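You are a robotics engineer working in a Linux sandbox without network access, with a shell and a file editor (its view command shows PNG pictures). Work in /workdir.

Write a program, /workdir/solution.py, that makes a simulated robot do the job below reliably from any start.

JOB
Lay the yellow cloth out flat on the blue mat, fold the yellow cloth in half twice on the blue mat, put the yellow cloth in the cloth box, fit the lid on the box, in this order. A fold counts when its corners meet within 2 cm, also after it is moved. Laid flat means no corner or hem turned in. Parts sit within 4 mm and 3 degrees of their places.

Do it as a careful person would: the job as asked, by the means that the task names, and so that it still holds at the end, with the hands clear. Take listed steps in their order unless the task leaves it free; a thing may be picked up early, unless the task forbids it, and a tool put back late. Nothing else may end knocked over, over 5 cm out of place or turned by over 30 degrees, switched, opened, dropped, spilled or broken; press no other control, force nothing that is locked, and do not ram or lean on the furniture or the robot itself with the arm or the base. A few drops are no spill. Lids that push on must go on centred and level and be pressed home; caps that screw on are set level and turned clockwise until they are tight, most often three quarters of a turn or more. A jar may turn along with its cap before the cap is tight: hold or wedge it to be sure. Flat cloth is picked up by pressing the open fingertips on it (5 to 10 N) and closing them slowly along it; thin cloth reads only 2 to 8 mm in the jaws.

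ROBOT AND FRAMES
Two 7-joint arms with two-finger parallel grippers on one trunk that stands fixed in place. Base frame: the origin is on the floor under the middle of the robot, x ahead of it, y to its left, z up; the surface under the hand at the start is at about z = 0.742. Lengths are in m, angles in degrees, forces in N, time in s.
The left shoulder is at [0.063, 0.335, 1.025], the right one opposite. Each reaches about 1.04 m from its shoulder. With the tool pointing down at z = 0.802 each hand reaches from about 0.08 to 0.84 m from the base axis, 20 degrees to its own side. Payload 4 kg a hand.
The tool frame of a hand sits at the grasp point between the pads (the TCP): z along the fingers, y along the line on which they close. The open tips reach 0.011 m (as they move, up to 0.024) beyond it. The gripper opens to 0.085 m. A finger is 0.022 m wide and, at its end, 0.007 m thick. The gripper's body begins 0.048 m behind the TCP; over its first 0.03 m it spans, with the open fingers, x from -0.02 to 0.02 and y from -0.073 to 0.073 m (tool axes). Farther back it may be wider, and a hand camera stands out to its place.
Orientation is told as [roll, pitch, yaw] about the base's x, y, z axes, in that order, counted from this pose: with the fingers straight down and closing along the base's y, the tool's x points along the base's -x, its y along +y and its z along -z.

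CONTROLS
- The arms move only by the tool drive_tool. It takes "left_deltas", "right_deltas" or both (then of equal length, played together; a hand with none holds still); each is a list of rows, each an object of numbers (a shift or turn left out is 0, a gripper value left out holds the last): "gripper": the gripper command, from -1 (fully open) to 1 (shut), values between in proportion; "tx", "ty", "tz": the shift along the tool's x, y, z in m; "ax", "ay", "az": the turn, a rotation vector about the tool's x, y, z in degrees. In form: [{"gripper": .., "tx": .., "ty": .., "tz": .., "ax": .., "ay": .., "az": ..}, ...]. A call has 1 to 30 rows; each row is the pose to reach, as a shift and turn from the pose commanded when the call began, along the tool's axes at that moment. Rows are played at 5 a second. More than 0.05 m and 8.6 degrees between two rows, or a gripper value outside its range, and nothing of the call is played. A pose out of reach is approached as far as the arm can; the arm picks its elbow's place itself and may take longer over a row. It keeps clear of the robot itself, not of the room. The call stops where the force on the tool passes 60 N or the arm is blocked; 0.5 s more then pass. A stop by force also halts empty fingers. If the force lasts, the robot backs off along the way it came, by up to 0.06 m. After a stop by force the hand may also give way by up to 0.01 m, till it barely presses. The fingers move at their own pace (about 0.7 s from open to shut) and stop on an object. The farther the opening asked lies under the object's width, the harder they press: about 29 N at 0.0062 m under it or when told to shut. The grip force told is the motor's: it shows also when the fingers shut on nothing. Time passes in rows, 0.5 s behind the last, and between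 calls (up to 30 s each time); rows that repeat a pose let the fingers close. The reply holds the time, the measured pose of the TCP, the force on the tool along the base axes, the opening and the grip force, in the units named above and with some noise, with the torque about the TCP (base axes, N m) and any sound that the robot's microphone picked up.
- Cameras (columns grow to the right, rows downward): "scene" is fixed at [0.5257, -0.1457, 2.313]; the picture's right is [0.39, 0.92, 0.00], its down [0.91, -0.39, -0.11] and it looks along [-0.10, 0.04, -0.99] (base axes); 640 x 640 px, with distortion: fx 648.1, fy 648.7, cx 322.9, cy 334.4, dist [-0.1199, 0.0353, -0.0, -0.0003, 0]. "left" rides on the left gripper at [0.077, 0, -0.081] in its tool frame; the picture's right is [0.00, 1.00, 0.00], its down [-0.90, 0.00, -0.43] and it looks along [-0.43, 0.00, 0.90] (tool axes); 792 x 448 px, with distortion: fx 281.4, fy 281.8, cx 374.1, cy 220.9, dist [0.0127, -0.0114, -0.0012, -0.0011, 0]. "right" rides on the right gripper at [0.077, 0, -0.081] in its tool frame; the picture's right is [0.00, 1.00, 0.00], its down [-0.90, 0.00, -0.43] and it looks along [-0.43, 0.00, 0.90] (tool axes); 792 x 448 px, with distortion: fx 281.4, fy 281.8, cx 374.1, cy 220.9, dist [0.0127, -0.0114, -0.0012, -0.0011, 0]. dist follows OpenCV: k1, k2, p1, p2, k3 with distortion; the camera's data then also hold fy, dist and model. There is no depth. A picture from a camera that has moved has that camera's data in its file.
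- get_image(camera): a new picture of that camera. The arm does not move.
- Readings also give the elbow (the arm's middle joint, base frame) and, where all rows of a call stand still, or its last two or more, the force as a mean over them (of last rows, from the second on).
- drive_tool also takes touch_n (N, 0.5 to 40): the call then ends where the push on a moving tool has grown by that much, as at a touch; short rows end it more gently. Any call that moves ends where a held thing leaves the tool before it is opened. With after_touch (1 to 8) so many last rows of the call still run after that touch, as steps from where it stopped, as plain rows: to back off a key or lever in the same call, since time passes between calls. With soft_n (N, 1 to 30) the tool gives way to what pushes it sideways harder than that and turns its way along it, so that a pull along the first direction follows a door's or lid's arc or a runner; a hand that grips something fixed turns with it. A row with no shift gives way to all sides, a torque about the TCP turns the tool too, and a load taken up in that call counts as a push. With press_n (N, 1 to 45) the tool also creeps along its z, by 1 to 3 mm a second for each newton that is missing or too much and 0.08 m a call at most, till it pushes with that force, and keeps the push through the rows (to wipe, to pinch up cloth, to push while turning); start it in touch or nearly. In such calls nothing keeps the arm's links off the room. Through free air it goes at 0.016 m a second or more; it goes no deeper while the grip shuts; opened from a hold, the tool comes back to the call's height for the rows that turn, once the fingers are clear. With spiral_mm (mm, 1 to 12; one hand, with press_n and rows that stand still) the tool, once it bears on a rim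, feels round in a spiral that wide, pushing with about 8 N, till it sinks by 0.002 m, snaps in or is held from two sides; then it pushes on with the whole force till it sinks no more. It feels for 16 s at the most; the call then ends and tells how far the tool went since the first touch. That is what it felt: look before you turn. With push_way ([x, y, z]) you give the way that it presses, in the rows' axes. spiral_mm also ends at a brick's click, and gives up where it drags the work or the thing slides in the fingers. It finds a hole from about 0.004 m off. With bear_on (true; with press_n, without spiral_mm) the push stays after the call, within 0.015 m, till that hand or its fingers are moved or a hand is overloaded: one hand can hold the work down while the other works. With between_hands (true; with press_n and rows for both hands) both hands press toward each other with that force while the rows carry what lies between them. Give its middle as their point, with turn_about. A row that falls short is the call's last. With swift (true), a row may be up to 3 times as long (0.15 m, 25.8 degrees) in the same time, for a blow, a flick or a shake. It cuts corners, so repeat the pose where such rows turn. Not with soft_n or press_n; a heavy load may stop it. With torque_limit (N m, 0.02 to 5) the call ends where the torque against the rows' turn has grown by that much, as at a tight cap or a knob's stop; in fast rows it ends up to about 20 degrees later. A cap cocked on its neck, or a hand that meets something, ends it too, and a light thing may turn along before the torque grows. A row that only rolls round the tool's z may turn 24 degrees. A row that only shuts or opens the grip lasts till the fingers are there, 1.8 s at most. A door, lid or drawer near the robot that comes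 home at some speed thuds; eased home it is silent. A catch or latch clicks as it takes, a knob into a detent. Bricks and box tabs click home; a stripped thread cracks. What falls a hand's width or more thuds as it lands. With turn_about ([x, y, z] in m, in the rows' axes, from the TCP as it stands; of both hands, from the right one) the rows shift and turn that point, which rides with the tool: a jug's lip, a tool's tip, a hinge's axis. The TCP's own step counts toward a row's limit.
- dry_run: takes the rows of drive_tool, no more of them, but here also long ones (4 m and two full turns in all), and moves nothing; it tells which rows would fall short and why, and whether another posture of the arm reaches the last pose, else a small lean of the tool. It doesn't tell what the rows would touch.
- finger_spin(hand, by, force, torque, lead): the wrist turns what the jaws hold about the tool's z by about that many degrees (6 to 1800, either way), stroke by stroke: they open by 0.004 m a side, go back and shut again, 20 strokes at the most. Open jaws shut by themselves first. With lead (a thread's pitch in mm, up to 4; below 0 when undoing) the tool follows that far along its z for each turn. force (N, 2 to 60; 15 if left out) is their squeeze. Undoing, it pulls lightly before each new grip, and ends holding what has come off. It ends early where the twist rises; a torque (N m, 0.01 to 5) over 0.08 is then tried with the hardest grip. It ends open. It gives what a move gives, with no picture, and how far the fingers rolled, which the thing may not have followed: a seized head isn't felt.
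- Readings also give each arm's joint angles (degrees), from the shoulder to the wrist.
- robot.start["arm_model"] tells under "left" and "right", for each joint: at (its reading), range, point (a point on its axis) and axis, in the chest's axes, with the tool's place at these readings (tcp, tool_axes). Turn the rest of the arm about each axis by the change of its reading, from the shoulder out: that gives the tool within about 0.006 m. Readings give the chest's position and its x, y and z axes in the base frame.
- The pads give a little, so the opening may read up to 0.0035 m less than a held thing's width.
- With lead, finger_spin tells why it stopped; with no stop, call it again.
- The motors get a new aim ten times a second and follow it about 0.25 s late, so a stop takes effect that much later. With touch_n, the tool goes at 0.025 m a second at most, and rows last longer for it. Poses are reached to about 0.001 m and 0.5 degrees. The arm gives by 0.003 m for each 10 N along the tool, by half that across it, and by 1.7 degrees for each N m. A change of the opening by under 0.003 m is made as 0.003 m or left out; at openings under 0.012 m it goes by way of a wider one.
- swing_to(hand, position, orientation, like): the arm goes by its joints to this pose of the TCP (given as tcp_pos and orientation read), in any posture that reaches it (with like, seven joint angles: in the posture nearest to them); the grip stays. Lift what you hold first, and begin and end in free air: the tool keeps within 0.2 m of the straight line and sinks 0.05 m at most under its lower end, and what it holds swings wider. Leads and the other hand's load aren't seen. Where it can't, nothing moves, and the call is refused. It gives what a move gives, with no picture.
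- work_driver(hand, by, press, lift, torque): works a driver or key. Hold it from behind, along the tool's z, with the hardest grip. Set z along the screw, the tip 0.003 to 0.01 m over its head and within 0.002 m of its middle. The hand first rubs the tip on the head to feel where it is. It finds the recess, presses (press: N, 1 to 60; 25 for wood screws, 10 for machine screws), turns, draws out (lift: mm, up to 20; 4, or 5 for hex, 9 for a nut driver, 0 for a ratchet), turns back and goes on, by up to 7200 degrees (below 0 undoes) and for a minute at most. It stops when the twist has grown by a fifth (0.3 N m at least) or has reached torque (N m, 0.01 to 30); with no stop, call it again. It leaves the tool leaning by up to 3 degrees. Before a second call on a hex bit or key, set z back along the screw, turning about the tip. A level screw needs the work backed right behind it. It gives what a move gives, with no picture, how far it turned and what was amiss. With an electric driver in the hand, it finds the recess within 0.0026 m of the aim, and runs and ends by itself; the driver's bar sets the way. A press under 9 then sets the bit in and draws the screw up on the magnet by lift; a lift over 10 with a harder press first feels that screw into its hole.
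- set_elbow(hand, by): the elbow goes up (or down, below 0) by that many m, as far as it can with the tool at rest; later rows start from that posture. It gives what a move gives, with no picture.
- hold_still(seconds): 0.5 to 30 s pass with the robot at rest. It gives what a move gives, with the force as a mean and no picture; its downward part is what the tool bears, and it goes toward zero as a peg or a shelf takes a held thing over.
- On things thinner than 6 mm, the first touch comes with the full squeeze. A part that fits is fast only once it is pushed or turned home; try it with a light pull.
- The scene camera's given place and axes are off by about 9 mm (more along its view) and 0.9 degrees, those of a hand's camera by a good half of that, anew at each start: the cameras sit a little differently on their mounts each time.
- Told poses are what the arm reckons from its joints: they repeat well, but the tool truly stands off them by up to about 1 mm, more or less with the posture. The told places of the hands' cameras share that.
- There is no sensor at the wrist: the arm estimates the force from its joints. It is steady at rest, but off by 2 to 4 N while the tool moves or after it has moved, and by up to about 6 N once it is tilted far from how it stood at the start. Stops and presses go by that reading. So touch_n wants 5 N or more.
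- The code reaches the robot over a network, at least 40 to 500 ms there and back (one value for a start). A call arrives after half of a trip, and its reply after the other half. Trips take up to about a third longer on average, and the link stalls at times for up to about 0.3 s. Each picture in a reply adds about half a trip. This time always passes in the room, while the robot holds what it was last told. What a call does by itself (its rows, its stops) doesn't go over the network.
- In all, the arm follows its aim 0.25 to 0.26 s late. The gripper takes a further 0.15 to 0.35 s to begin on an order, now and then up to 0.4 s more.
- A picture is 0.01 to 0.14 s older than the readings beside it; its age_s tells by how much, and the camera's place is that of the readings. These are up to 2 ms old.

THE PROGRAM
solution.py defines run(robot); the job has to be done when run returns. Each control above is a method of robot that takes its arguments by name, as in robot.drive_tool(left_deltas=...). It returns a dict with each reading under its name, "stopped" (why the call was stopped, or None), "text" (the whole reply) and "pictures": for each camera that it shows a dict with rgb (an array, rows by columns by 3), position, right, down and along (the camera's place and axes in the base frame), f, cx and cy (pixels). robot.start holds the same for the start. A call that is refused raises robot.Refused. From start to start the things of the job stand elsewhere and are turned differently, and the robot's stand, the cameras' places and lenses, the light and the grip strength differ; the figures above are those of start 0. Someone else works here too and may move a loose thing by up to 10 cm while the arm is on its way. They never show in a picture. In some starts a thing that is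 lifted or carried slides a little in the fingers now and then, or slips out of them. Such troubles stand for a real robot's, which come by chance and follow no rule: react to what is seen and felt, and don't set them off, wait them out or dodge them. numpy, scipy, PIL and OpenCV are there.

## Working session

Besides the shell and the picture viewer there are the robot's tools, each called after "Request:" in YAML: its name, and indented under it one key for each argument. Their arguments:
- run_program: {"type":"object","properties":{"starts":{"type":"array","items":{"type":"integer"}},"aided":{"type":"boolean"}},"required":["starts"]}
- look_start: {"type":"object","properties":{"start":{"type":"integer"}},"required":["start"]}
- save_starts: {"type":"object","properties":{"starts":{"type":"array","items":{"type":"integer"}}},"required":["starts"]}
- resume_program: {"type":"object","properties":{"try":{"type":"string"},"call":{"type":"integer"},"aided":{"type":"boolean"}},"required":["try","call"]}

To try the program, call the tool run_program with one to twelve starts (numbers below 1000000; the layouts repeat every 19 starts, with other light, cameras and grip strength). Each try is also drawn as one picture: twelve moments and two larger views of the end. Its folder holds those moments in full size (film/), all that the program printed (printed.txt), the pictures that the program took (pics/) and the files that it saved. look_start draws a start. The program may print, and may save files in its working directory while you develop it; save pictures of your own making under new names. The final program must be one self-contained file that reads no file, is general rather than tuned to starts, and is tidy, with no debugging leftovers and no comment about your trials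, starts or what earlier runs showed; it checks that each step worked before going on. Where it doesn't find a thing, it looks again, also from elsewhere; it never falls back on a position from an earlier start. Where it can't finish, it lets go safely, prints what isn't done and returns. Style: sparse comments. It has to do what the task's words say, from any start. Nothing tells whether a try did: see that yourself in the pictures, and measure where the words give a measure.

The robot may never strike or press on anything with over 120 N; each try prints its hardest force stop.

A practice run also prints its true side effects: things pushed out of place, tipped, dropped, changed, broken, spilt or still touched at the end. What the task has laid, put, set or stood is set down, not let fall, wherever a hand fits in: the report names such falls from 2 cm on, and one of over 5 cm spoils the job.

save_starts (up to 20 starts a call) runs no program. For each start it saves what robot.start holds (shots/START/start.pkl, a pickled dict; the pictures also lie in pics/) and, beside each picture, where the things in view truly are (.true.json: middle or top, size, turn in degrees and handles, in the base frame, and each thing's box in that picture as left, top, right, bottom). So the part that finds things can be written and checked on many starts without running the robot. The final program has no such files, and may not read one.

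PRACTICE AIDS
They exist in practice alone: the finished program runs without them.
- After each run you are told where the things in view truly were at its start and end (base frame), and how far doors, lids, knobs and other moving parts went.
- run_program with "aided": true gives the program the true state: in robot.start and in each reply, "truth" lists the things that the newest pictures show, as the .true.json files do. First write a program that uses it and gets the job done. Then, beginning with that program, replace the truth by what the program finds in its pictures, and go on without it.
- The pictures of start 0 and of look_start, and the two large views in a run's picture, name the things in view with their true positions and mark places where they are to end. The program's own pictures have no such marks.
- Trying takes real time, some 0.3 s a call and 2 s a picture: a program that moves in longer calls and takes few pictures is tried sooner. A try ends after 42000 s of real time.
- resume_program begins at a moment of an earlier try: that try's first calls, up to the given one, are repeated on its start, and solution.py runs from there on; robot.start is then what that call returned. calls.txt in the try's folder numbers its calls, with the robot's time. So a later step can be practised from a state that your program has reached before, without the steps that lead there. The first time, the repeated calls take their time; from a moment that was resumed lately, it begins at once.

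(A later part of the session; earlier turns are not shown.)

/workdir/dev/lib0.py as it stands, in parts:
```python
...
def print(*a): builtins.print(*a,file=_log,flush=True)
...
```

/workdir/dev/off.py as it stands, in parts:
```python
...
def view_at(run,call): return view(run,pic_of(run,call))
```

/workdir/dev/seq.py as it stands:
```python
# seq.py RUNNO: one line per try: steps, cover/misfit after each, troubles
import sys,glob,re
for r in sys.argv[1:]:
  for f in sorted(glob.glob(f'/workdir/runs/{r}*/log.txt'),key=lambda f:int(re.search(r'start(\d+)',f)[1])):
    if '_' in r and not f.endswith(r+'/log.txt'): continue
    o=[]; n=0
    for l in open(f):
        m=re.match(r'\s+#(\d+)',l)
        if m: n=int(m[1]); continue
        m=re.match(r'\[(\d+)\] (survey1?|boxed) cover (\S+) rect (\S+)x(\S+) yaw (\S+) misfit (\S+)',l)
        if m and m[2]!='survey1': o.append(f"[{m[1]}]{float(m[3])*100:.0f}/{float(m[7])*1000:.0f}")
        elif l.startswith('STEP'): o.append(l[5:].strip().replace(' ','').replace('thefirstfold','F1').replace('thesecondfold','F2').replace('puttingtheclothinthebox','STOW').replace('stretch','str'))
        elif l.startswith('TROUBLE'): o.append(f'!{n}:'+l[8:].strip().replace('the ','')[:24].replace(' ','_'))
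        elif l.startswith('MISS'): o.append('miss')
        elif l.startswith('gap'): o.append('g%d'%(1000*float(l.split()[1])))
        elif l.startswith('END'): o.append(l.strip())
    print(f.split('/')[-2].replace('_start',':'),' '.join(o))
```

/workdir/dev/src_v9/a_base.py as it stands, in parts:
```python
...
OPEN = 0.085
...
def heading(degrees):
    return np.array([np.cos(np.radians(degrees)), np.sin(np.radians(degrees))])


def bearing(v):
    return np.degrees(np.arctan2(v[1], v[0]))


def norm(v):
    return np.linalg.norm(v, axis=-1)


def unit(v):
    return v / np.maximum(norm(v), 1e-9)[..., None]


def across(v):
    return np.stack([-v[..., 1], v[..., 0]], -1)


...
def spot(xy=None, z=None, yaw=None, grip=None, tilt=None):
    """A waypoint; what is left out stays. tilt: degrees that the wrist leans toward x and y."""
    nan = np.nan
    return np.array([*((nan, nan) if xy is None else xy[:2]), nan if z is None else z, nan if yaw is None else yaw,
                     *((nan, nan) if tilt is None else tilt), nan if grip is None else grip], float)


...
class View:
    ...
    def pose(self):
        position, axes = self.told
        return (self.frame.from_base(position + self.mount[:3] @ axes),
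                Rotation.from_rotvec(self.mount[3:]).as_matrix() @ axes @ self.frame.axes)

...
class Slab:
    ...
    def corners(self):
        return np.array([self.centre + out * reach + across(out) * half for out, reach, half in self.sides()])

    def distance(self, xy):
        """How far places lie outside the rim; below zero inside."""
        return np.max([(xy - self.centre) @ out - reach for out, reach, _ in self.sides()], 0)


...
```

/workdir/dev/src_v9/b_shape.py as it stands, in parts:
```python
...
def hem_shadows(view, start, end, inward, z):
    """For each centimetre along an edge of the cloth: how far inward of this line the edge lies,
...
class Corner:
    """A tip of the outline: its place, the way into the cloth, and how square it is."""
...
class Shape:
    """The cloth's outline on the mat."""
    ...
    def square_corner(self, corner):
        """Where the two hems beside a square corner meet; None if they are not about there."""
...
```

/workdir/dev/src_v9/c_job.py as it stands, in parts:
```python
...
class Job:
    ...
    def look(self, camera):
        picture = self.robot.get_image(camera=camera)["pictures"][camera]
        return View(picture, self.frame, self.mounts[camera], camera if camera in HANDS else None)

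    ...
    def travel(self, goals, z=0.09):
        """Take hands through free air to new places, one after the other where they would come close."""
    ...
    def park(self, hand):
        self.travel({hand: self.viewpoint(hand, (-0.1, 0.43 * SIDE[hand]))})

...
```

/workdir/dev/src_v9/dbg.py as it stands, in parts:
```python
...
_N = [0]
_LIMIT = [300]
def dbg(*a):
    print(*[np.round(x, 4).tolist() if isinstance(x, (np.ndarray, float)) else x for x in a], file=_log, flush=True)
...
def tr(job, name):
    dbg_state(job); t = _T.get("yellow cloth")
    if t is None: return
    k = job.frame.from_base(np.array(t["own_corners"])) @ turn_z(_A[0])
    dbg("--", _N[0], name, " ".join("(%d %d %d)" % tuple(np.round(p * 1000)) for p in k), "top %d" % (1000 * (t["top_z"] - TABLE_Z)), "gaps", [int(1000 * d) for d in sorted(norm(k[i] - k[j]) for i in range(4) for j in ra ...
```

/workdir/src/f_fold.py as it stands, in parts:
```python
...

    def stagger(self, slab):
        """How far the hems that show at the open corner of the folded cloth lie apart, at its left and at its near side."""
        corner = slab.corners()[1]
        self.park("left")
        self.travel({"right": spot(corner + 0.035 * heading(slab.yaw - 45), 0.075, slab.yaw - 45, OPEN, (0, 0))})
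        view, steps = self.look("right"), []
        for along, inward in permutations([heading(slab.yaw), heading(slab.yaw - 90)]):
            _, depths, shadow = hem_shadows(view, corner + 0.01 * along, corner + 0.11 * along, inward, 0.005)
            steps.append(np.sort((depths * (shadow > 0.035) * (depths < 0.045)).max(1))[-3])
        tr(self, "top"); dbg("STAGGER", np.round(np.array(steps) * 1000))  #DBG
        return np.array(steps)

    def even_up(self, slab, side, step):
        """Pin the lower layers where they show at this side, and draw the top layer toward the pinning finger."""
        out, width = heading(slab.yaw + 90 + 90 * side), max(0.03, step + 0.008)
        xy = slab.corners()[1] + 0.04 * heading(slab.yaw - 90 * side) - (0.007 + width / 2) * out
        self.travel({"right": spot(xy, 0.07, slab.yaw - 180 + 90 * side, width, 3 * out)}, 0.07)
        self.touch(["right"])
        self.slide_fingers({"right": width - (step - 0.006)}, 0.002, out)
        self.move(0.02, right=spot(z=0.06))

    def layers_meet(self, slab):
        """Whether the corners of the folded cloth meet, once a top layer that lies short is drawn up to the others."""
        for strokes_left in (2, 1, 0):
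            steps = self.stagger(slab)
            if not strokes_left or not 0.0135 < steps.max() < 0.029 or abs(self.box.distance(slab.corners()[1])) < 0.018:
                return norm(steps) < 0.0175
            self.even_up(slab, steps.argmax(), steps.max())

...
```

```bash
cd /workdir && python3 dev/f2t.py 092; python3 dev/st.py 092; python3 dev/seq.py 092
```

```text
52:125 y  1 -10 in 15 -17 l:1.9 r:1.5 hang xz ( 22   4)( -1  -1)( 14   7) down ( 19 -14)(  7   0)( 13  -9) G23 G22 G32
53:211 y -4 -11 in 16 -17 l:2.1 r:1.6 hang xz ( 12   0)(  2  -3)( 15   4) down ( -1 -16)( 10   0)( 16  -7) G20 G20 G18 G13
54:161 y -2  -2 in 12 -19 l:1.6 r:1.6 hang xz ( 17   1)(  7  -3)( 18   3) down ( 14 -12)( 11  -1)( 18  -4) G18 G18 G19 G24 G17
55:207 y  2  -1 in 15 -17 l:2.1 r:1.6 hang xz ( 16   3)( -1   0)(  5   2) down (  2 -14)(  2  -3)(  4  -1) G14 G12 G6
56:216 y -6 -11 in 15 -21 l:1.5 r:1.5 hang xz ( 17   1)( 10   1)( 23   7) down (  0 -16)(  8   0)( 20  -8) G26 G27 G22 G22
57:239 y  5   4 in 20 -14 l:2.5 r:1.5 l:2.1 hang xz (  8  14)( -6   0)(  8   4) down ( -2 -36)( -3  -1)(  5  -1) G36 G34 G22
58:151 y  1   1 in 15 -17 l:2.0 r:1.6 l:1.6 hang xz ( 10  -3)( -1  -5)(  9  -2) down ( -2 -12)(  4   2)(  9   1) G17 G15 G24 G17
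59:174 y  1  -3 in 14 -19 l:1.7 r:1.7 hang xz ( 15   3)(  4   0)(  9   0) down ( -1 -13)(  2   1)( 10  -1) G16 G17
61:147 y  3   1 in 19 -14 l:1.7 r:2.0 hang xz (  2   5)( -3  -1)(  3   4) down ( -3 -16)(  2  -2)(  1  -3) G17 G16 G37
63:195 y  5  -1 in 17 -14 l:1.7 r:1.7 hang xz (  4   7)( -6   3)(  2   4) down ( -1 -17)(  2  -6)(  6  -3) G17 G15 G6
65:164 y  2   0 in 17 -14 l:1.9 r:1.6 hang xz (  8  -1)( -8  -1)(  2   2) down (  4 -11)( -5  -3)(  4  -3) G12 G13 G37
67:149 y  1  -2 in 18 -13 l:1.9 r:1.7 l:1.7 hang xz ( 15   1)( -1  -1)( 15   3) down (  0  -9)( -3   1)( 15  -5) G19 G18 G13 G30 G21
52:148 r:9.2/22 r:10.0/24 r:10.0/23 | top (18 -14)(6 0)(11 -9)G22 | gat (18 -15)(6 -1)(11 -10)G23 | dra (15 -18)(6 -2)(-2 -25)G25 | dra (10 -14)(2 0)(-10 -32)G34 | rel (10 -15)(3 -1)(-9 -31)G32 | top (13 -11)(3 0)(0 -32)G32
53:239 r:2.8/24 | top (0 -16)(11 0)(16 -6)G20 | top (0 -15)(10 0)(5 -5)G18 | gat (0 -17)(10 -1)(3 -12)G18 | dra (-5 -15)(10 -4)(-2 -12)G18 | dra (-1 -10)(7 -1)(2 -9)G12 | rel (-2 -10)(6 0)(1 -8)G12 | top (3 -10)(6 3)(5 -7)G13
54:189 r:2.6/36 | top (14 -12)(10 -1)(17 -3)G18 | top (15 -12)(11 -1)(10 -3)G19 | gat (15 -12)(12 -1)(7 -10)G19 | dra (9 -16)(10 -5)(-4 -16)G18 | dra (11 -8)(10 -2)(-9 -19)G25 | rel (10 -8)(9 -1)(-10 -17)G25 | top (13 -1)(8 4)(1 -19)G24 | top (13 -2)(9 3)(1 -12)G17
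55:228 r:2.9/35 | top (3 -12)(2 -2)(3 0)G12 | gat (3 -12)(2 -2)(0 -5)G12 | dra (0 -10)(1 -1)(-2 -6)G10 | dra (1 -3)(-1 0)(-2 -4)G5 | rel (0 -2)(-2 1)(-1 -3)G5 | top (1 -2)(-2 1)(0 -4)G6
56:244 r:2.4/44 | top (0 -16)(8 0)(21 -7)G27 | top (0 -16)(8 0)(13 -6)G22 | gat (0 -11)(7 4)(12 -8)G20 | dra (-1 -6)(9 3)(8 -11)G21 | dra (11 5)(14 8)(9 -10)G25 | rel (10 1)(12 4)(11 -9)G22 | top (9 6)(10 10)(14 -3)G22
57:260 r:2.9/25 | top (-3 -34)(-4 0)(5 -1)G34 | gat (-3 -34)(-4 0)(2 -7)G34 | dra (-8 -32)(-5 0)(-4 -10)G32 | dra (-1 -22)(-5 -1)(-8 -13)G22 | rel (-1 -22)(-5 0)(-8 -12)G22 | top (3 -22)(-5 -1)(-6 -13)G22
58:172 r:2.3/34 | top (-1 -10)(4 2)(9 1)G15 | gat (0 -9)(4 2)(3 -5)G11 | dra (-3 -9)(3 2)(-8 -10)G16 | dra (-1 -5)(1 1)(-15 -16)G24 | rel (-1 -5)(2 0)(-15 -16)G24 | top (1 -5)(2 1)(-11 -19)G24 | top (0 -5)(2 1)(-10 -11)G17
59:197 r:10.1/39 r:9.2/35 r:8.7/38 | top (-1 -14)(3 0)(11 -2)G17 | gat (-1 -15)(3 -1)(7 -5)G15 | dra (-5 -13)(4 0)(-21 -20)G32 | dra (-8 -13)(3 0)(-41 -24)G50 | rel (-8 -14)(3 -1)(-41 -24)G49
61:170 r:10.4/30 r:10.9/29 r:10.9/30 | top (-2 -14)(4 -3)(2 -4)G16 | gat (-2 -14)(3 -2)(0 -7)G16 | dra (-6 -10)(2 0)(-18 -15)G25 | dra (-8 -11)(2 2)(-29 -20)G38 | rel (-8 -9)(3 3)(-28 -19)G38 | top (-4 -11)(2 3)(-20 -27)G37
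63:215 r:2.9/34 | top (0 -15)(2 -5)(5 -3)G15 | gat (0 -14)(2 -4)(4 -5)G14 | dra (-4 -11)(1 -3)(2 -6)G11 | dra (2 -5)(2 -2)(0 -3)G5 | rel (2 -5)(1 -2)(-1 -4)G5 | top (5 -4)(2 -1)(2 -4)G6
65:187 r:10.0/24 r:10.8/21 r:9.7/20 | top (4 -12)(-4 -3)(5 -3)G13 | gat (4 -11)(-4 -3)(3 -3)G12 | dra (-1 -12)(-5 -2)(-30 -16)G34 | dra (4 -9)(-2 1)(-33 -20)G38 | rel (4 -9)(-2 0)(-33 -20)G38 | top (6 -7)(-2 1)(-25 -28)G37
67:180 r:8.4/38 r:9.6/38 r:9.1/42 | top (2 -8)(-2 0)(15 -4)G18 | top (2 -8)(-2 0)(8 -4)G13 | gat (2 -8)(-2 1)(8 -5)G13 | dra (2 -8)(-1 1)(-6 -18)G20 | dra (0 -10)(0 1)(-15 -25)G30 | rel (0 -10)(0 2)(-15 -24)G30 | top (2 -10)(0 2)(-10 -27)G30 | top (1 -11)(0 1)(-9 -17)G21
092:52 [38]21/79 open g260 [73]68/14 draw [82]99/10 F1 [99]51/7 F2 [133]26/11 STOW [157]26/12 [163]23/17 [174]20/34 open g301 [208]25/37 open g291 [244]30/76 open g279 [280]33/29 edge35 g318
092:53 !31:(suppressed)_stopped_in_ [52]28/73 open g206 [85]58/67 hem25 g198 [107]65/27 edge29 g255 [129]62/37 draw [138]94/57 edge35 g309 [159]72/7 draw [168]101/6 F1 [185]51/8 F2 [218]26/7 STOW [248]26/8 !280:(suppressed)_stopped_in_
092:54 [38]30/84 open g305 [72]47/132 edge30 g254 [94]67/17 draw [103]100/6 F1 [120]51/6 F2 [168]26/9 STOW [198]26/8 END 5
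092:55 [38]23/84 open g261 [72]31/54 hem24 g186 [91]46/46 edge28 g195 [111]60/29 edge30 g282 [134]62/16 hem30 g253 [155]70/14 draw [164]100/11 F1 [181]51/8 F2 [215]25/6 STOW [237]24/13 END 5
092:56 [38]22/61 open g351 [72]33/92 open g287 [106]41/133 hem24 g175 [126]68/55 edge28 g302 [147]69/16 draw [156]100/10 brush [166]100/6 F1 [183]51/8 F2 [223]26/8 STOW [253]25/13
092:57 [38]23/57 open miss g289 [84]40/43 edge35 g297 [105]65/17 draw [114]100/4 F1 [131]50/7 F2 !146:a_corner_is_tucked_under [150]50/14 edge35 g310 [171]66/15 edge34 g303 [192]71/7 draw [201]100/5 F1 [219]50/12 F2 [247]25/14 STOW [269]26/16
092:58 [38]26/71 open g348 [74]48/101 edge27 g299 [98]69/9 draw [107]100/4 F1 [124]51/5 F2 [159]25/8 STOW [181]26/16 !203:(suppressed)_stopped_in_ END 5
092:59 [38]25/44 open miss !47:cloth_is_no_longer_where [56]26/52 open g295 [91]72/39 hem31 g259 [112]69/16 draw [121]100/14 brush [131]100/7 F1 [148]51/9 F2 [182]25/9 STOW [206]28/22 [209]25/19 [220]32/45 open miss g306 [261]65/106 edge34 g306 [286]68/16 draw [295]100/9 brush
092:61 [38]25/83 open g186 [72]78/37 edge34 g309 [95]70/6 draw [104]98/5 F1 [121]51/5 F2 [155]25/8 STOW [179]27/15 [185]25/12 [196]36/46 open g350 [230]31/78 open g208 [263]59/51 hem22 miss g162 [289]58/36 hem27 !298:(suppressed)_stopped_in_ miss
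092:63 [38]27/45 open g347 [73]47/128 edge28 g249 [95]61/38 edge31 g278 [120]60/17 hem29 g252 [142]68/23 draw [151]100/7 F1 [168]51/7 F2 [202]25/6 STOW [224]25/12 END 5
092:65 [38]25/50 open miss miss g257 [90]58/101 edge29 g305 [112]68/11 draw [121]100/7 F1 [138]51/6 F2 [172]26/9 STOW [196]27/14 [202]26/14 [213]25/43 open g369 [249]44/105 edge34 g318 [271]33/81 hem32 miss g279 [299]29/107 hem33
092:67 [38]29/63 open g319 [75]55/94 edge27 g305 [96]69/9 draw [105]100/6 F1 [122]51/6 F2 [157]25/9 STOW [189]26/13 END 5
```

```bash
cd /workdir && ls runs/092_start63 | grep -v "^[mr][0-9]" ; for f in runs/092_start63/*.txt runs/092_start63/*.json; do echo $f $(wc -c < $f); done; cat dev/ends.py; python3 dev/tops.py 092
```

```text
calls.txt
film
film.png
log.txt
pics
printed.txt
solution.py
state.json
runs/092_start63/calls.txt 6147
runs/092_start63/log.txt 51740
runs/092_start63/printed.txt 0
runs/092_start63/state.json 26156
import sys; sys.path.insert(0,'/workdir/dev')
from off import *
P=lambda l:np.array([[int(x) for x in m.split()] for m in re.findall(r'\((-?\d+ -?\d+ -?\d+)\)',l)])
tiles=[]
for d in sorted(glob.glob(f'/workdir/runs/{sys.argv[1]}_*')):
    run=os.path.basename(d); txt=open(d+'/log.txt').read(); parts=txt.split('STEP the second fold')
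    for prev,part in zip(parts,parts[1:]):
        ms=list(re.finditer(r'^-- (\d+) drag (.*)',part.split('STEP')[0],re.M))
        if len(ms)<2: continue
        n,k=int(ms[-1][1]),P(ms[-1][2])
        m=int(re.findall(r'\[(\d+)\] survey',prev)[-1]); slab=Shape([view_at(run,m-1),view_at(run,m)]).rectangle()
        out=heading(slab.yaw); hem=slab.centre-out*slab.size[0]/2; v=view_at(run,n)
        edges=hem_shadows(v,hem-0.15*across(out),hem+0.15*across(out),out,0.001)[0]
        o=np.argsort(k[:,1]); (La,Ua),(Lb,Ub)=sorted(o[:2],key=lambda i:k[i,0]),sorted(o[2:],key=lambda i:k[i,0])
        xs,ys=np.arange(-0.02,0.04,0.0005),np.arange(0.14,0.21,0.0005); res=[]; row=[]
        for side,e in ((-1,edges[:5]),(1,edges[-5:])):
            pts=hem+(np.median(e)+xs)[:,None,None]*out+side*ys[None,:,None]*across(out)
            rgb=v.sample(at_height(pts,0.001))[0]; yel=is_yellow(rgb)
            sc=np.where(yel,ys[None]-2.5*xs[:,None],-1); i,j=np.unravel_index(sc.argmax(),sc.shape)
            side_y=np.median([ys[np.nonzero(r)[0].max()] for r in yel[-30:]])
            res.append((ys[j]*1000,xs[i]*1000,side_y*1000)); im=np.ascontiguousarray(rgb[...,::-1].astype(np.uint8)); cv2.circle(im,(int(j),int(i)),2,(0,0,255),1); row.append(im[:,::side])
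        y0=hem@across(out)*1000
        tiles.append(np.hstack(row)); cv2.putText(tiles[-1],run[9:]+':%d'%n,(100,20),0,0.5,(255,255,255))
        print(run[9:]+':%d'%n,'len %.0f true %.0f'%(res[0][0]+res[1][0],k[Lb,1]-k[La,1]),'a %.0f %.0f %.0f'%res[0],'true %.0f %.0f'%(y0-k[La,1],y0-k[Ua,1]),'b %.0f %.0f %.0f'%res[1],'true %.0f %.0f'%(k[Lb,1]-y0,k[Ub,1]-y0),'z',k[[La,Lb],2])
while len(tiles)%5: tiles.append(tiles[0]*0)
cv2.imwrite('/tmp/a.png',np.vstack([np.hstack(tiles[i:i+5]) for i in range(0,len(tiles),5)]))
52 136 G22 S12 13 12 12 12 13 14 13 12 12 11 e  1 s18 |  8  7  6  5  5  4  4  3  .  . e  1 s 9
52 160 G32 S26  .  .  2  2  .  3  5  7  9  9 e  1 s 7 | 33 31 30 29 26 24 23 21 20  . e  1 s14
53 221 G20 S16 17  .  . 17 17 17 16 15 14 13 e  1 s15 |  .  5  4  .  .  .  .  .  .  . e  1 s 1
53 229 G18 S 7  .  .  .  7  8  8  8  .  .  8 e  1 s 4 |  5  3  .  .  .  .  .  .  .  . e  1 s 1
53 251 G13 S 9  .  .  .  8  9  9 10 10  9 10 e  0 s 4 | 10  9  8  6  4  .  .  .  .  . e  2 s 4
54 171 G18 S12 15  . 15 15 13 12 12 11  .  . e  2 s 4 |  .  .  .  .  .  .  .  .  4 29 e  0 s 1
54 179 G19 S 6  8  .  8  8  8  6  .  .  .  . e  2 s 3 |  .  .  .  .  .  .  .  .  .  . e  1 s 1
54 201 G24 S16  .  .  .  .  .  .  .  .  .  6 e  1 s 1 | 21 19 18 17 16 16 15 15 12  . e  2 s 9
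54 209 G17 S 9  .  .  .  .  .  .  .  .  .  . e  1 s 1 | 13 11 11  .  9  9  9  8  8  . e  1 s10
55 218 G12 S 0  5  4  .  .  .  .  .  .  .  . e  1 s 1 |  .  .  .  .  .  .  .  .  .  . e  1 s 2
55 240 G 6 S 4  .  .  .  .  .  .  4  4  4  . e  1 s 2 |  7  7  6  5  4  .  4  4  .  . e  1 s 4
56 226 G27 S15 20 18 16 16 15 14 14 14 12  . e  1 s12 |  .  3  .  .  .  .  .  .  .  . e  1 s 1
56 234 G22 S 8 13 10  9  9  9  8  8  8  8  8 e  0 s10 |  6  .  .  .  .  .  .  .  .  . e  1 s 1
56 256 G22 S10 17 13 11 11 11 10  9 10 10  9 e  1 s15 | 16  9  6  4  3  2  .  .  .  . e  2 s 6
57 250 G34 S 0  .  .  .  .  .  .  9  .  .  . e  0 s 2 |  .  .  .  .  .  .  .  .  .  . e  2 s 1
57 272 G22 S 6  .  2  .  .  .  .  2  2  2  . e  1 s 2 | 14 13  .  9  9  .  .  7  6  . e  1 s 5
58 162 G15 S 7  9  .  8  8  8  7  .  .  .  . e  1 s 3 |  .  .  .  .  .  .  .  .  .  . e  0 s 1
58 184 G24 S15  .  .  .  .  .  .  .  .  .  . e  3 s 1 | 20 20 18 17 16 14 12 12 11 10 e  2 s 7
58 192 G17 S 9  .  .  .  .  .  .  .  .  .  . e  2 s 1 | 12 11 10  9  9  9  8  8  7  . e  2 s 6
59 185 G17 S10 12  .  . 11 11  . 10 10 10  9 e  0 s 4 |  .  .  .  .  .  .  .  .  .  . e  2 s 2
61 158 G16 S 5  4  5  .  5  6  6  6  6  6  6 e  0 s 5 |  .  4  .  3  .  .  .  .  .  . e  1 s 2
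61 182 G37 S23  .  .  .  .  .  .  .  .  .  . e  2 s 0 |  9 26 26 26 24 22  . 19 18 16 e  3 s 7
63 205 G15 S 5  5  5  .  .  6  6  5  .  .  . e  1 s 3 |  .  .  .  .  .  .  .  .  .  . e  1 s 1
63 227 G 6 S 0  .  .  .  .  .  5  5  .  .  . e  0 s 1 |  .  .  .  .  .  .  2  2  2  . e  2 s 2
65 175 G13 S 0  .  .  .  8  .  .  .  .  8  8 e  0 s 2 |  .  .  .  .  .  .  .  .  .  . e  1 s 1
65 199 G37 S 0  2  .  .  .  .  .  .  .  .  . e  5 s 0 | 11 28 27  .  .  .  . 18 17  . e  1 s 3
67 160 G18 S13 15  . 14 14 14 13  .  .  . 11 e  0 s 4 |  .  .  .  .  .  .  .  .  .  . e  0 s 2
67 168 G13 S 8 10  .  8  9  9  9  9  9  .  . e  0 s 5 |  .  .  .  .  .  .  .  .  .  . e  2 s 2
67 192 G30 S19  .  .  .  .  .  .  .  .  .  . e  2 s 1 |  . 24 23 21 19  .  .  . 15 14 e  3 s 4
67 200 G21 S 0  .  .  .  .  .  .  .  .  .  . e  2 s 1 |  . 13 12 11  .  .  .  .  9  8 e  2 s 4
```

```bash
cd /workdir && cat > dev/tops2.py <<'E'
import sys; sys.path.insert(0,'/workdir/dev')
from off import *
P=lambda l:np.array([[int(x) for x in m.split()] for m in re.findall(r'\((-?\d+ -?\d+ -?\d+)\)',l)])
for d in sorted(sum((glob.glob(f'/workdir/runs/{r}_*') for r in sys.argv[1:]),[])):
    run=os.path.basename(d); log=open(d+'/log.txt').read()
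    for m in re.finditer(r'^-- (\d+) top (.*)',log,re.M):
        n=int(m[1]); k=P(m[2]); v=view_at(run,n); sh=Shape([v],0.005); eye,ax=v.pose()
        inw=-across(unit(ax[0,:2]))
        c=Corner(sh.outline[np.argmin(sh.outline@inw)],inw,1); c=sh.square_corner(c) or c
        G=max(norm(a-b) for a in k for b in k); txt=[]; S=[]; N=[]
        for s in (-1,1):
            along,inn=heading(bearing(inw)+45*s),heading(bearing(inw)-45*s)
            e,dep,sha=hem_shadows(v,c.xy,c.xy+0.11*along,inn,0.005)
            st=(dep*(sha>0.035)*(dep<0.045)).max(1)[1:]; S.append(max(np.sort(st)[-3],st[:3].max())); N.append(e[0]-e[1:5].min())
            txt.append('%2d n%3d'%(1000*S[-1],1000*N[-1]))
        print('%s:%2s %3d G%2d S%2d SN%2d'%(run[:3],run[9:],n,G,1000*np.hypot(*S),1000*np.hypot(*np.maximum(S,N))),' | '.join(txt),'z',k[:,2].max())
E
python3 dev/tops2.py 086 087 088 089 090 091 092
```

```text
088:10 163 G15 S35 SN35 35 n  0 |  0 n-11 z 5
088:10 188 G50 S40 SN41  0 n 10 | 40 n  4 z 6
089:40 216 G19 S 6 SN 6  6 n  0 |  0 n  0 z 6
089:40 238 G25 S20 SN20  0 n  2 | 20 n  1 z 9
089:41 239 G23 S13 SN13 13 n  3 |  0 n  3 z 3
089:41 261 G22 S10 SN10 10 n  0 |  0 n  1 z 8
089:42 147 G15 S44 SN44 14 n  0 | 42 n  0 z 8
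089:42 171 G19 S25 SN25  2 n  0 | 25 n  1 z 14
089:42 177 G19 S19 SN19  4 n  0 | 19 n  0 z 14
089:42 331 G22 S33 SN33 26 n  1 | 21 n  3 z 9
089:43 435 G43 S19 SN24 19 n 23 |  0 n  8 z 8
089:44 200 G14 S10 SN10 10 n  0 |  0 n  0 z 7
089:44 222 G12 S 7 SN 7  5 n  0 |  5 n  0 z 10
089:45 169 G34 S 6 SN 6  6 n  1 |  0 n  1 z 5
089:45 191 G13 S 9 SN 9  0 n  2 |  9 n  1 z 12
089:47 245 G17 S13 SN13 13 n  0 |  0 n  0 z 3
089:47 269 G23 S19 SN19  6 n  0 | 18 n  0 z 8
089:47 275 G23 S19 SN19  7 n  1 | 18 n  0 z 8
089:48 159 G19 S12 SN12  8 n  0 |  9 n  0 z 9
089:48 181 G11 S 9 SN 9  6 n  0 |  6 n  0 z 12
089:49 158 G10 S 7 SN 7  7 n  2 |  0 n  2 z 4
089:49 181 G 6 S 0 SN 2  0 n  2 |  0 n  1 z 7
089:50 157 G18 S 8 SN 8  8 n  1 |  0 n  2 z 5
089:50 181 G28 S25 SN26  0 n 10 | 25 n 25 z 8
089:50 414 G12 S 4 SN 4  4 n  0 |  0 n  0 z 5
089:50 436 G63 S33 SN33  1 n  2 | 33 n  0 z 14
089:50 442 G63 S33 SN33  1 n  3 | 33 n  0 z 14
091:42 172 G23 S28 SN28  0 n  0 | 28 n  1 z 14
091:42 181 G12 S11 SN11  3 n  0 | 11 n  1 z 14
092:52 136 G22 S15 SN15 13 n  0 |  8 n  1 z 6
092:52 160 G32 S33 SN33  7 n  1 | 33 n  0 z 11
092:53 221 G20 S17 SN17 17 n  1 |  4 n  1 z 8
092:53 229 G18 S 9 SN 9  7 n  1 |  5 n  1 z 6
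092:53 251 G13 S13 SN13  9 n  3 |  9 n  2 z 11
092:54 171 G18 S14 SN14 14 n  0 |  0 n  1 z 4
092:54 179 G19 S 8 SN 8  8 n  0 |  0 n  1 z 4
092:54 201 G24 S21 SN21  0 n  1 | 21 n  3 z 8
092:54 209 G17 S12 SN12  0 n  0 | 12 n  2 z 7
092:55 218 G12 S 4 SN 4  4 n  2 |  0 n  2 z 5
092:55 240 G 6 S 7 SN 7  3 n  1 |  6 n  2 z 11
092:56 226 G27 S20 SN20 20 n  0 |  3 n  1 z 17
092:56 234 G22 S13 SN13 12 n  0 |  6 n  0 z 17
092:56 256 G22 S22 SN22 16 n  8 | 15 n 10 z 23
092:57 250 G34 S 0 SN 7  0 n  5 |  0 n  6 z 3
092:57 272 G22 S14 SN14  1 n  2 | 14 n  2 z 10
092:58 162 G15 S 8 SN 8  8 n  1 |  0 n  2 z 5
092:58 184 G24 S20 SN22  0 n  9 | 20 n 21 z 12
092:58 192 G17 S12 SN14  0 n  8 | 12 n 12 z 10
092:59 185 G17 S11 SN11 11 n  2 |  0 n  1 z 5
092:61 158 G16 S 6 SN 8  5 n  4 |  4 n  6 z 9
092:61 182 G37 S26 SN34  0 n 18 | 26 n 29 z 16
092:63 205 G15 S 5 SN 5  5 n  0 |  0 n  0 z 4
092:63 227 G 6 S 1 SN 1  0 n  0 |  1 n  0 z 8
092:65 175 G13 S 8 SN 9  8 n  5 |  0 n  5 z 8
092:65 199 G37 S28 SN36  1 n 16 | 28 n 32 z 11
092:67 160 G18 S15 SN15 15 n  0 |  0 n  0 z 8
092:67 168 G13 S10 SN10 10 n  0 |  0 n  0 z 10
092:67 192 G30 S23 SN29  0 n 10 | 23 n 28 z 10
092:67 200 G21 S13 SN19  0 n  8 | 13 n 17 z 13
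```

```bash
cd /workdir && python3 dev/tops.py 088 089 | head -12
```

```text
10 163 G15 S 0 30 33 36  .  .  .  .  .  .  . e-20 s 2 |  .  .  .  .  . 15  . 24  .  . e 21 s 2
10 188 G50 S33  .  .  .  7  .  .  .  .  .  . e -2 s 2 | 41 39 36 34 34 33 31 30 30 28 e  6 s 6
40 216 G19 S 4  5  5  5  . 44  4  4  5  7  7 e  1 s 5 |  .  .  .  .  6  .  .  .  .  . e  1 s 2
40 238 G25 S14  .  .  .  . 19  .  .  .  .  . e  2 s 2 | 21  . 19 18 17 15 14 13  . 11 e  1 s10
41 239 G23 S10 13  . 13 13 12  .  . 10 11 11 e  1 s 6 |  .  .  .  .  .  .  .  .  .  . e  1 s 1
41 261 G22 S 9  9  9 10 10 10  .  .  . 10 11 e  0 s 6 |  .  .  .  2  .  .  .  .  .  . e  2 s 0
42 147 G15 S12 14 13 13 12 12 12 11  .  9  9 e  1 s 6 |  3  3 42  5  5  .  .  6  .  8 e  1 s 5
42 171 G19 S17  .  .  .  .  .  2  3  4  6  . e  2 s 2 | 20 25 20 19 17 16 15 16 16 13 e  0 s16
42 177 G19 S16  .  .  .  .  2  3  .  4  6  4 e  1 s 3 | 20 20 19 18 16 15 15 16 15 13 e  0 s14
42 331 G22 S16 27  5  4  5  8  4  . 12  9  8 e  1 s12 | 21 19 19 17 16 15 14 12 10  9 e  0 s13
43 435 G43 S19 19 20 19 20 21 19 17  . 14 14 e  1 s13 |  .  .  .  .  .  .  .  .  .  . e  2 s 1
44 200 G14 S 9 10  9 10 10  9  .  .  .  .  8 e  1 s 4 |  .  .  .  .  .  .  .  .  .  . e  1 s 1
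```

```bash
cd /workdir && python3 - <<'E'
import sys; sys.path.insert(0,'dev'); from ed import *
cut(F, "    def stagger(self, slab):", "    def even_up(", '''    def stagger(self, slab):
        """At the near and the left side of the folded cloth's open corner: how far the top layer lies short, and how deep the outline is notched."""
        corner = Corner(slab.corners()[1], heading(slab.yaw - 45), 1.0)
        self.park("left")
        self.travel({"right": spot(corner.xy + 0.035 * corner.inward, 0.075, slab.yaw - 45, OPEN, (0, 0))})
        view, steps, notches = self.look("right"), [], []
        tip = (Shape([view], 0.005).square_corner(corner) or corner).xy
        for along, inward in permutations([heading(slab.yaw), heading(slab.yaw - 90)]):
            edges, depths, shadow = hem_shadows(view, tip, tip + 0.11 * along, inward, 0.005)
            hems = (depths * (shadow > 0.035) * (depths < 0.045)).max(1)[1:]
            steps.append(np.clip(hems[:3].max(), *np.sort(hems)[-3] + [0, 0.005]))
            notches.append(edges[0] - edges[1:5].min())
        tr(self, "top"); dbg("STAGGER", np.round(np.array(steps) * 1000), np.round(np.array(notches) * 1000))  #DBG
        return np.array(steps), np.array(notches)

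''')
sub(F, "width - (step - 0.006)}", "width - (step - 0.005)}")
sub(F, "max(0.03, step + 0.008)", "max(0.03, step + 0.01)")
cut(F, "        for strokes_left in (2, 1, 0):", "            self.even_up(", '''        for strokes_left in (3, 2, 1, 0):
            steps, notches = self.stagger(slab)
            if not strokes_left or not 0.0125 < steps.max() < 0.035 or abs(self.box.distance(slab.corners()[1])) < 0.018:
                return norm(np.maximum(steps, notches)) < 0.018
''')
E
sed -i 's/_LIMIT = \[300\]/_LIMIT = [330]/' src/dbg.py; python3 build.py && python3 dev/mock.py 2>&1 | tail -12
```

```text
1631 lines
spread trouble the cloth does not lie flat 223
spread2 ok 31
fetch ok 9
f1 ok 14
f2 trouble the lower layer does not show 49
stow ok 16
w ok 7
```

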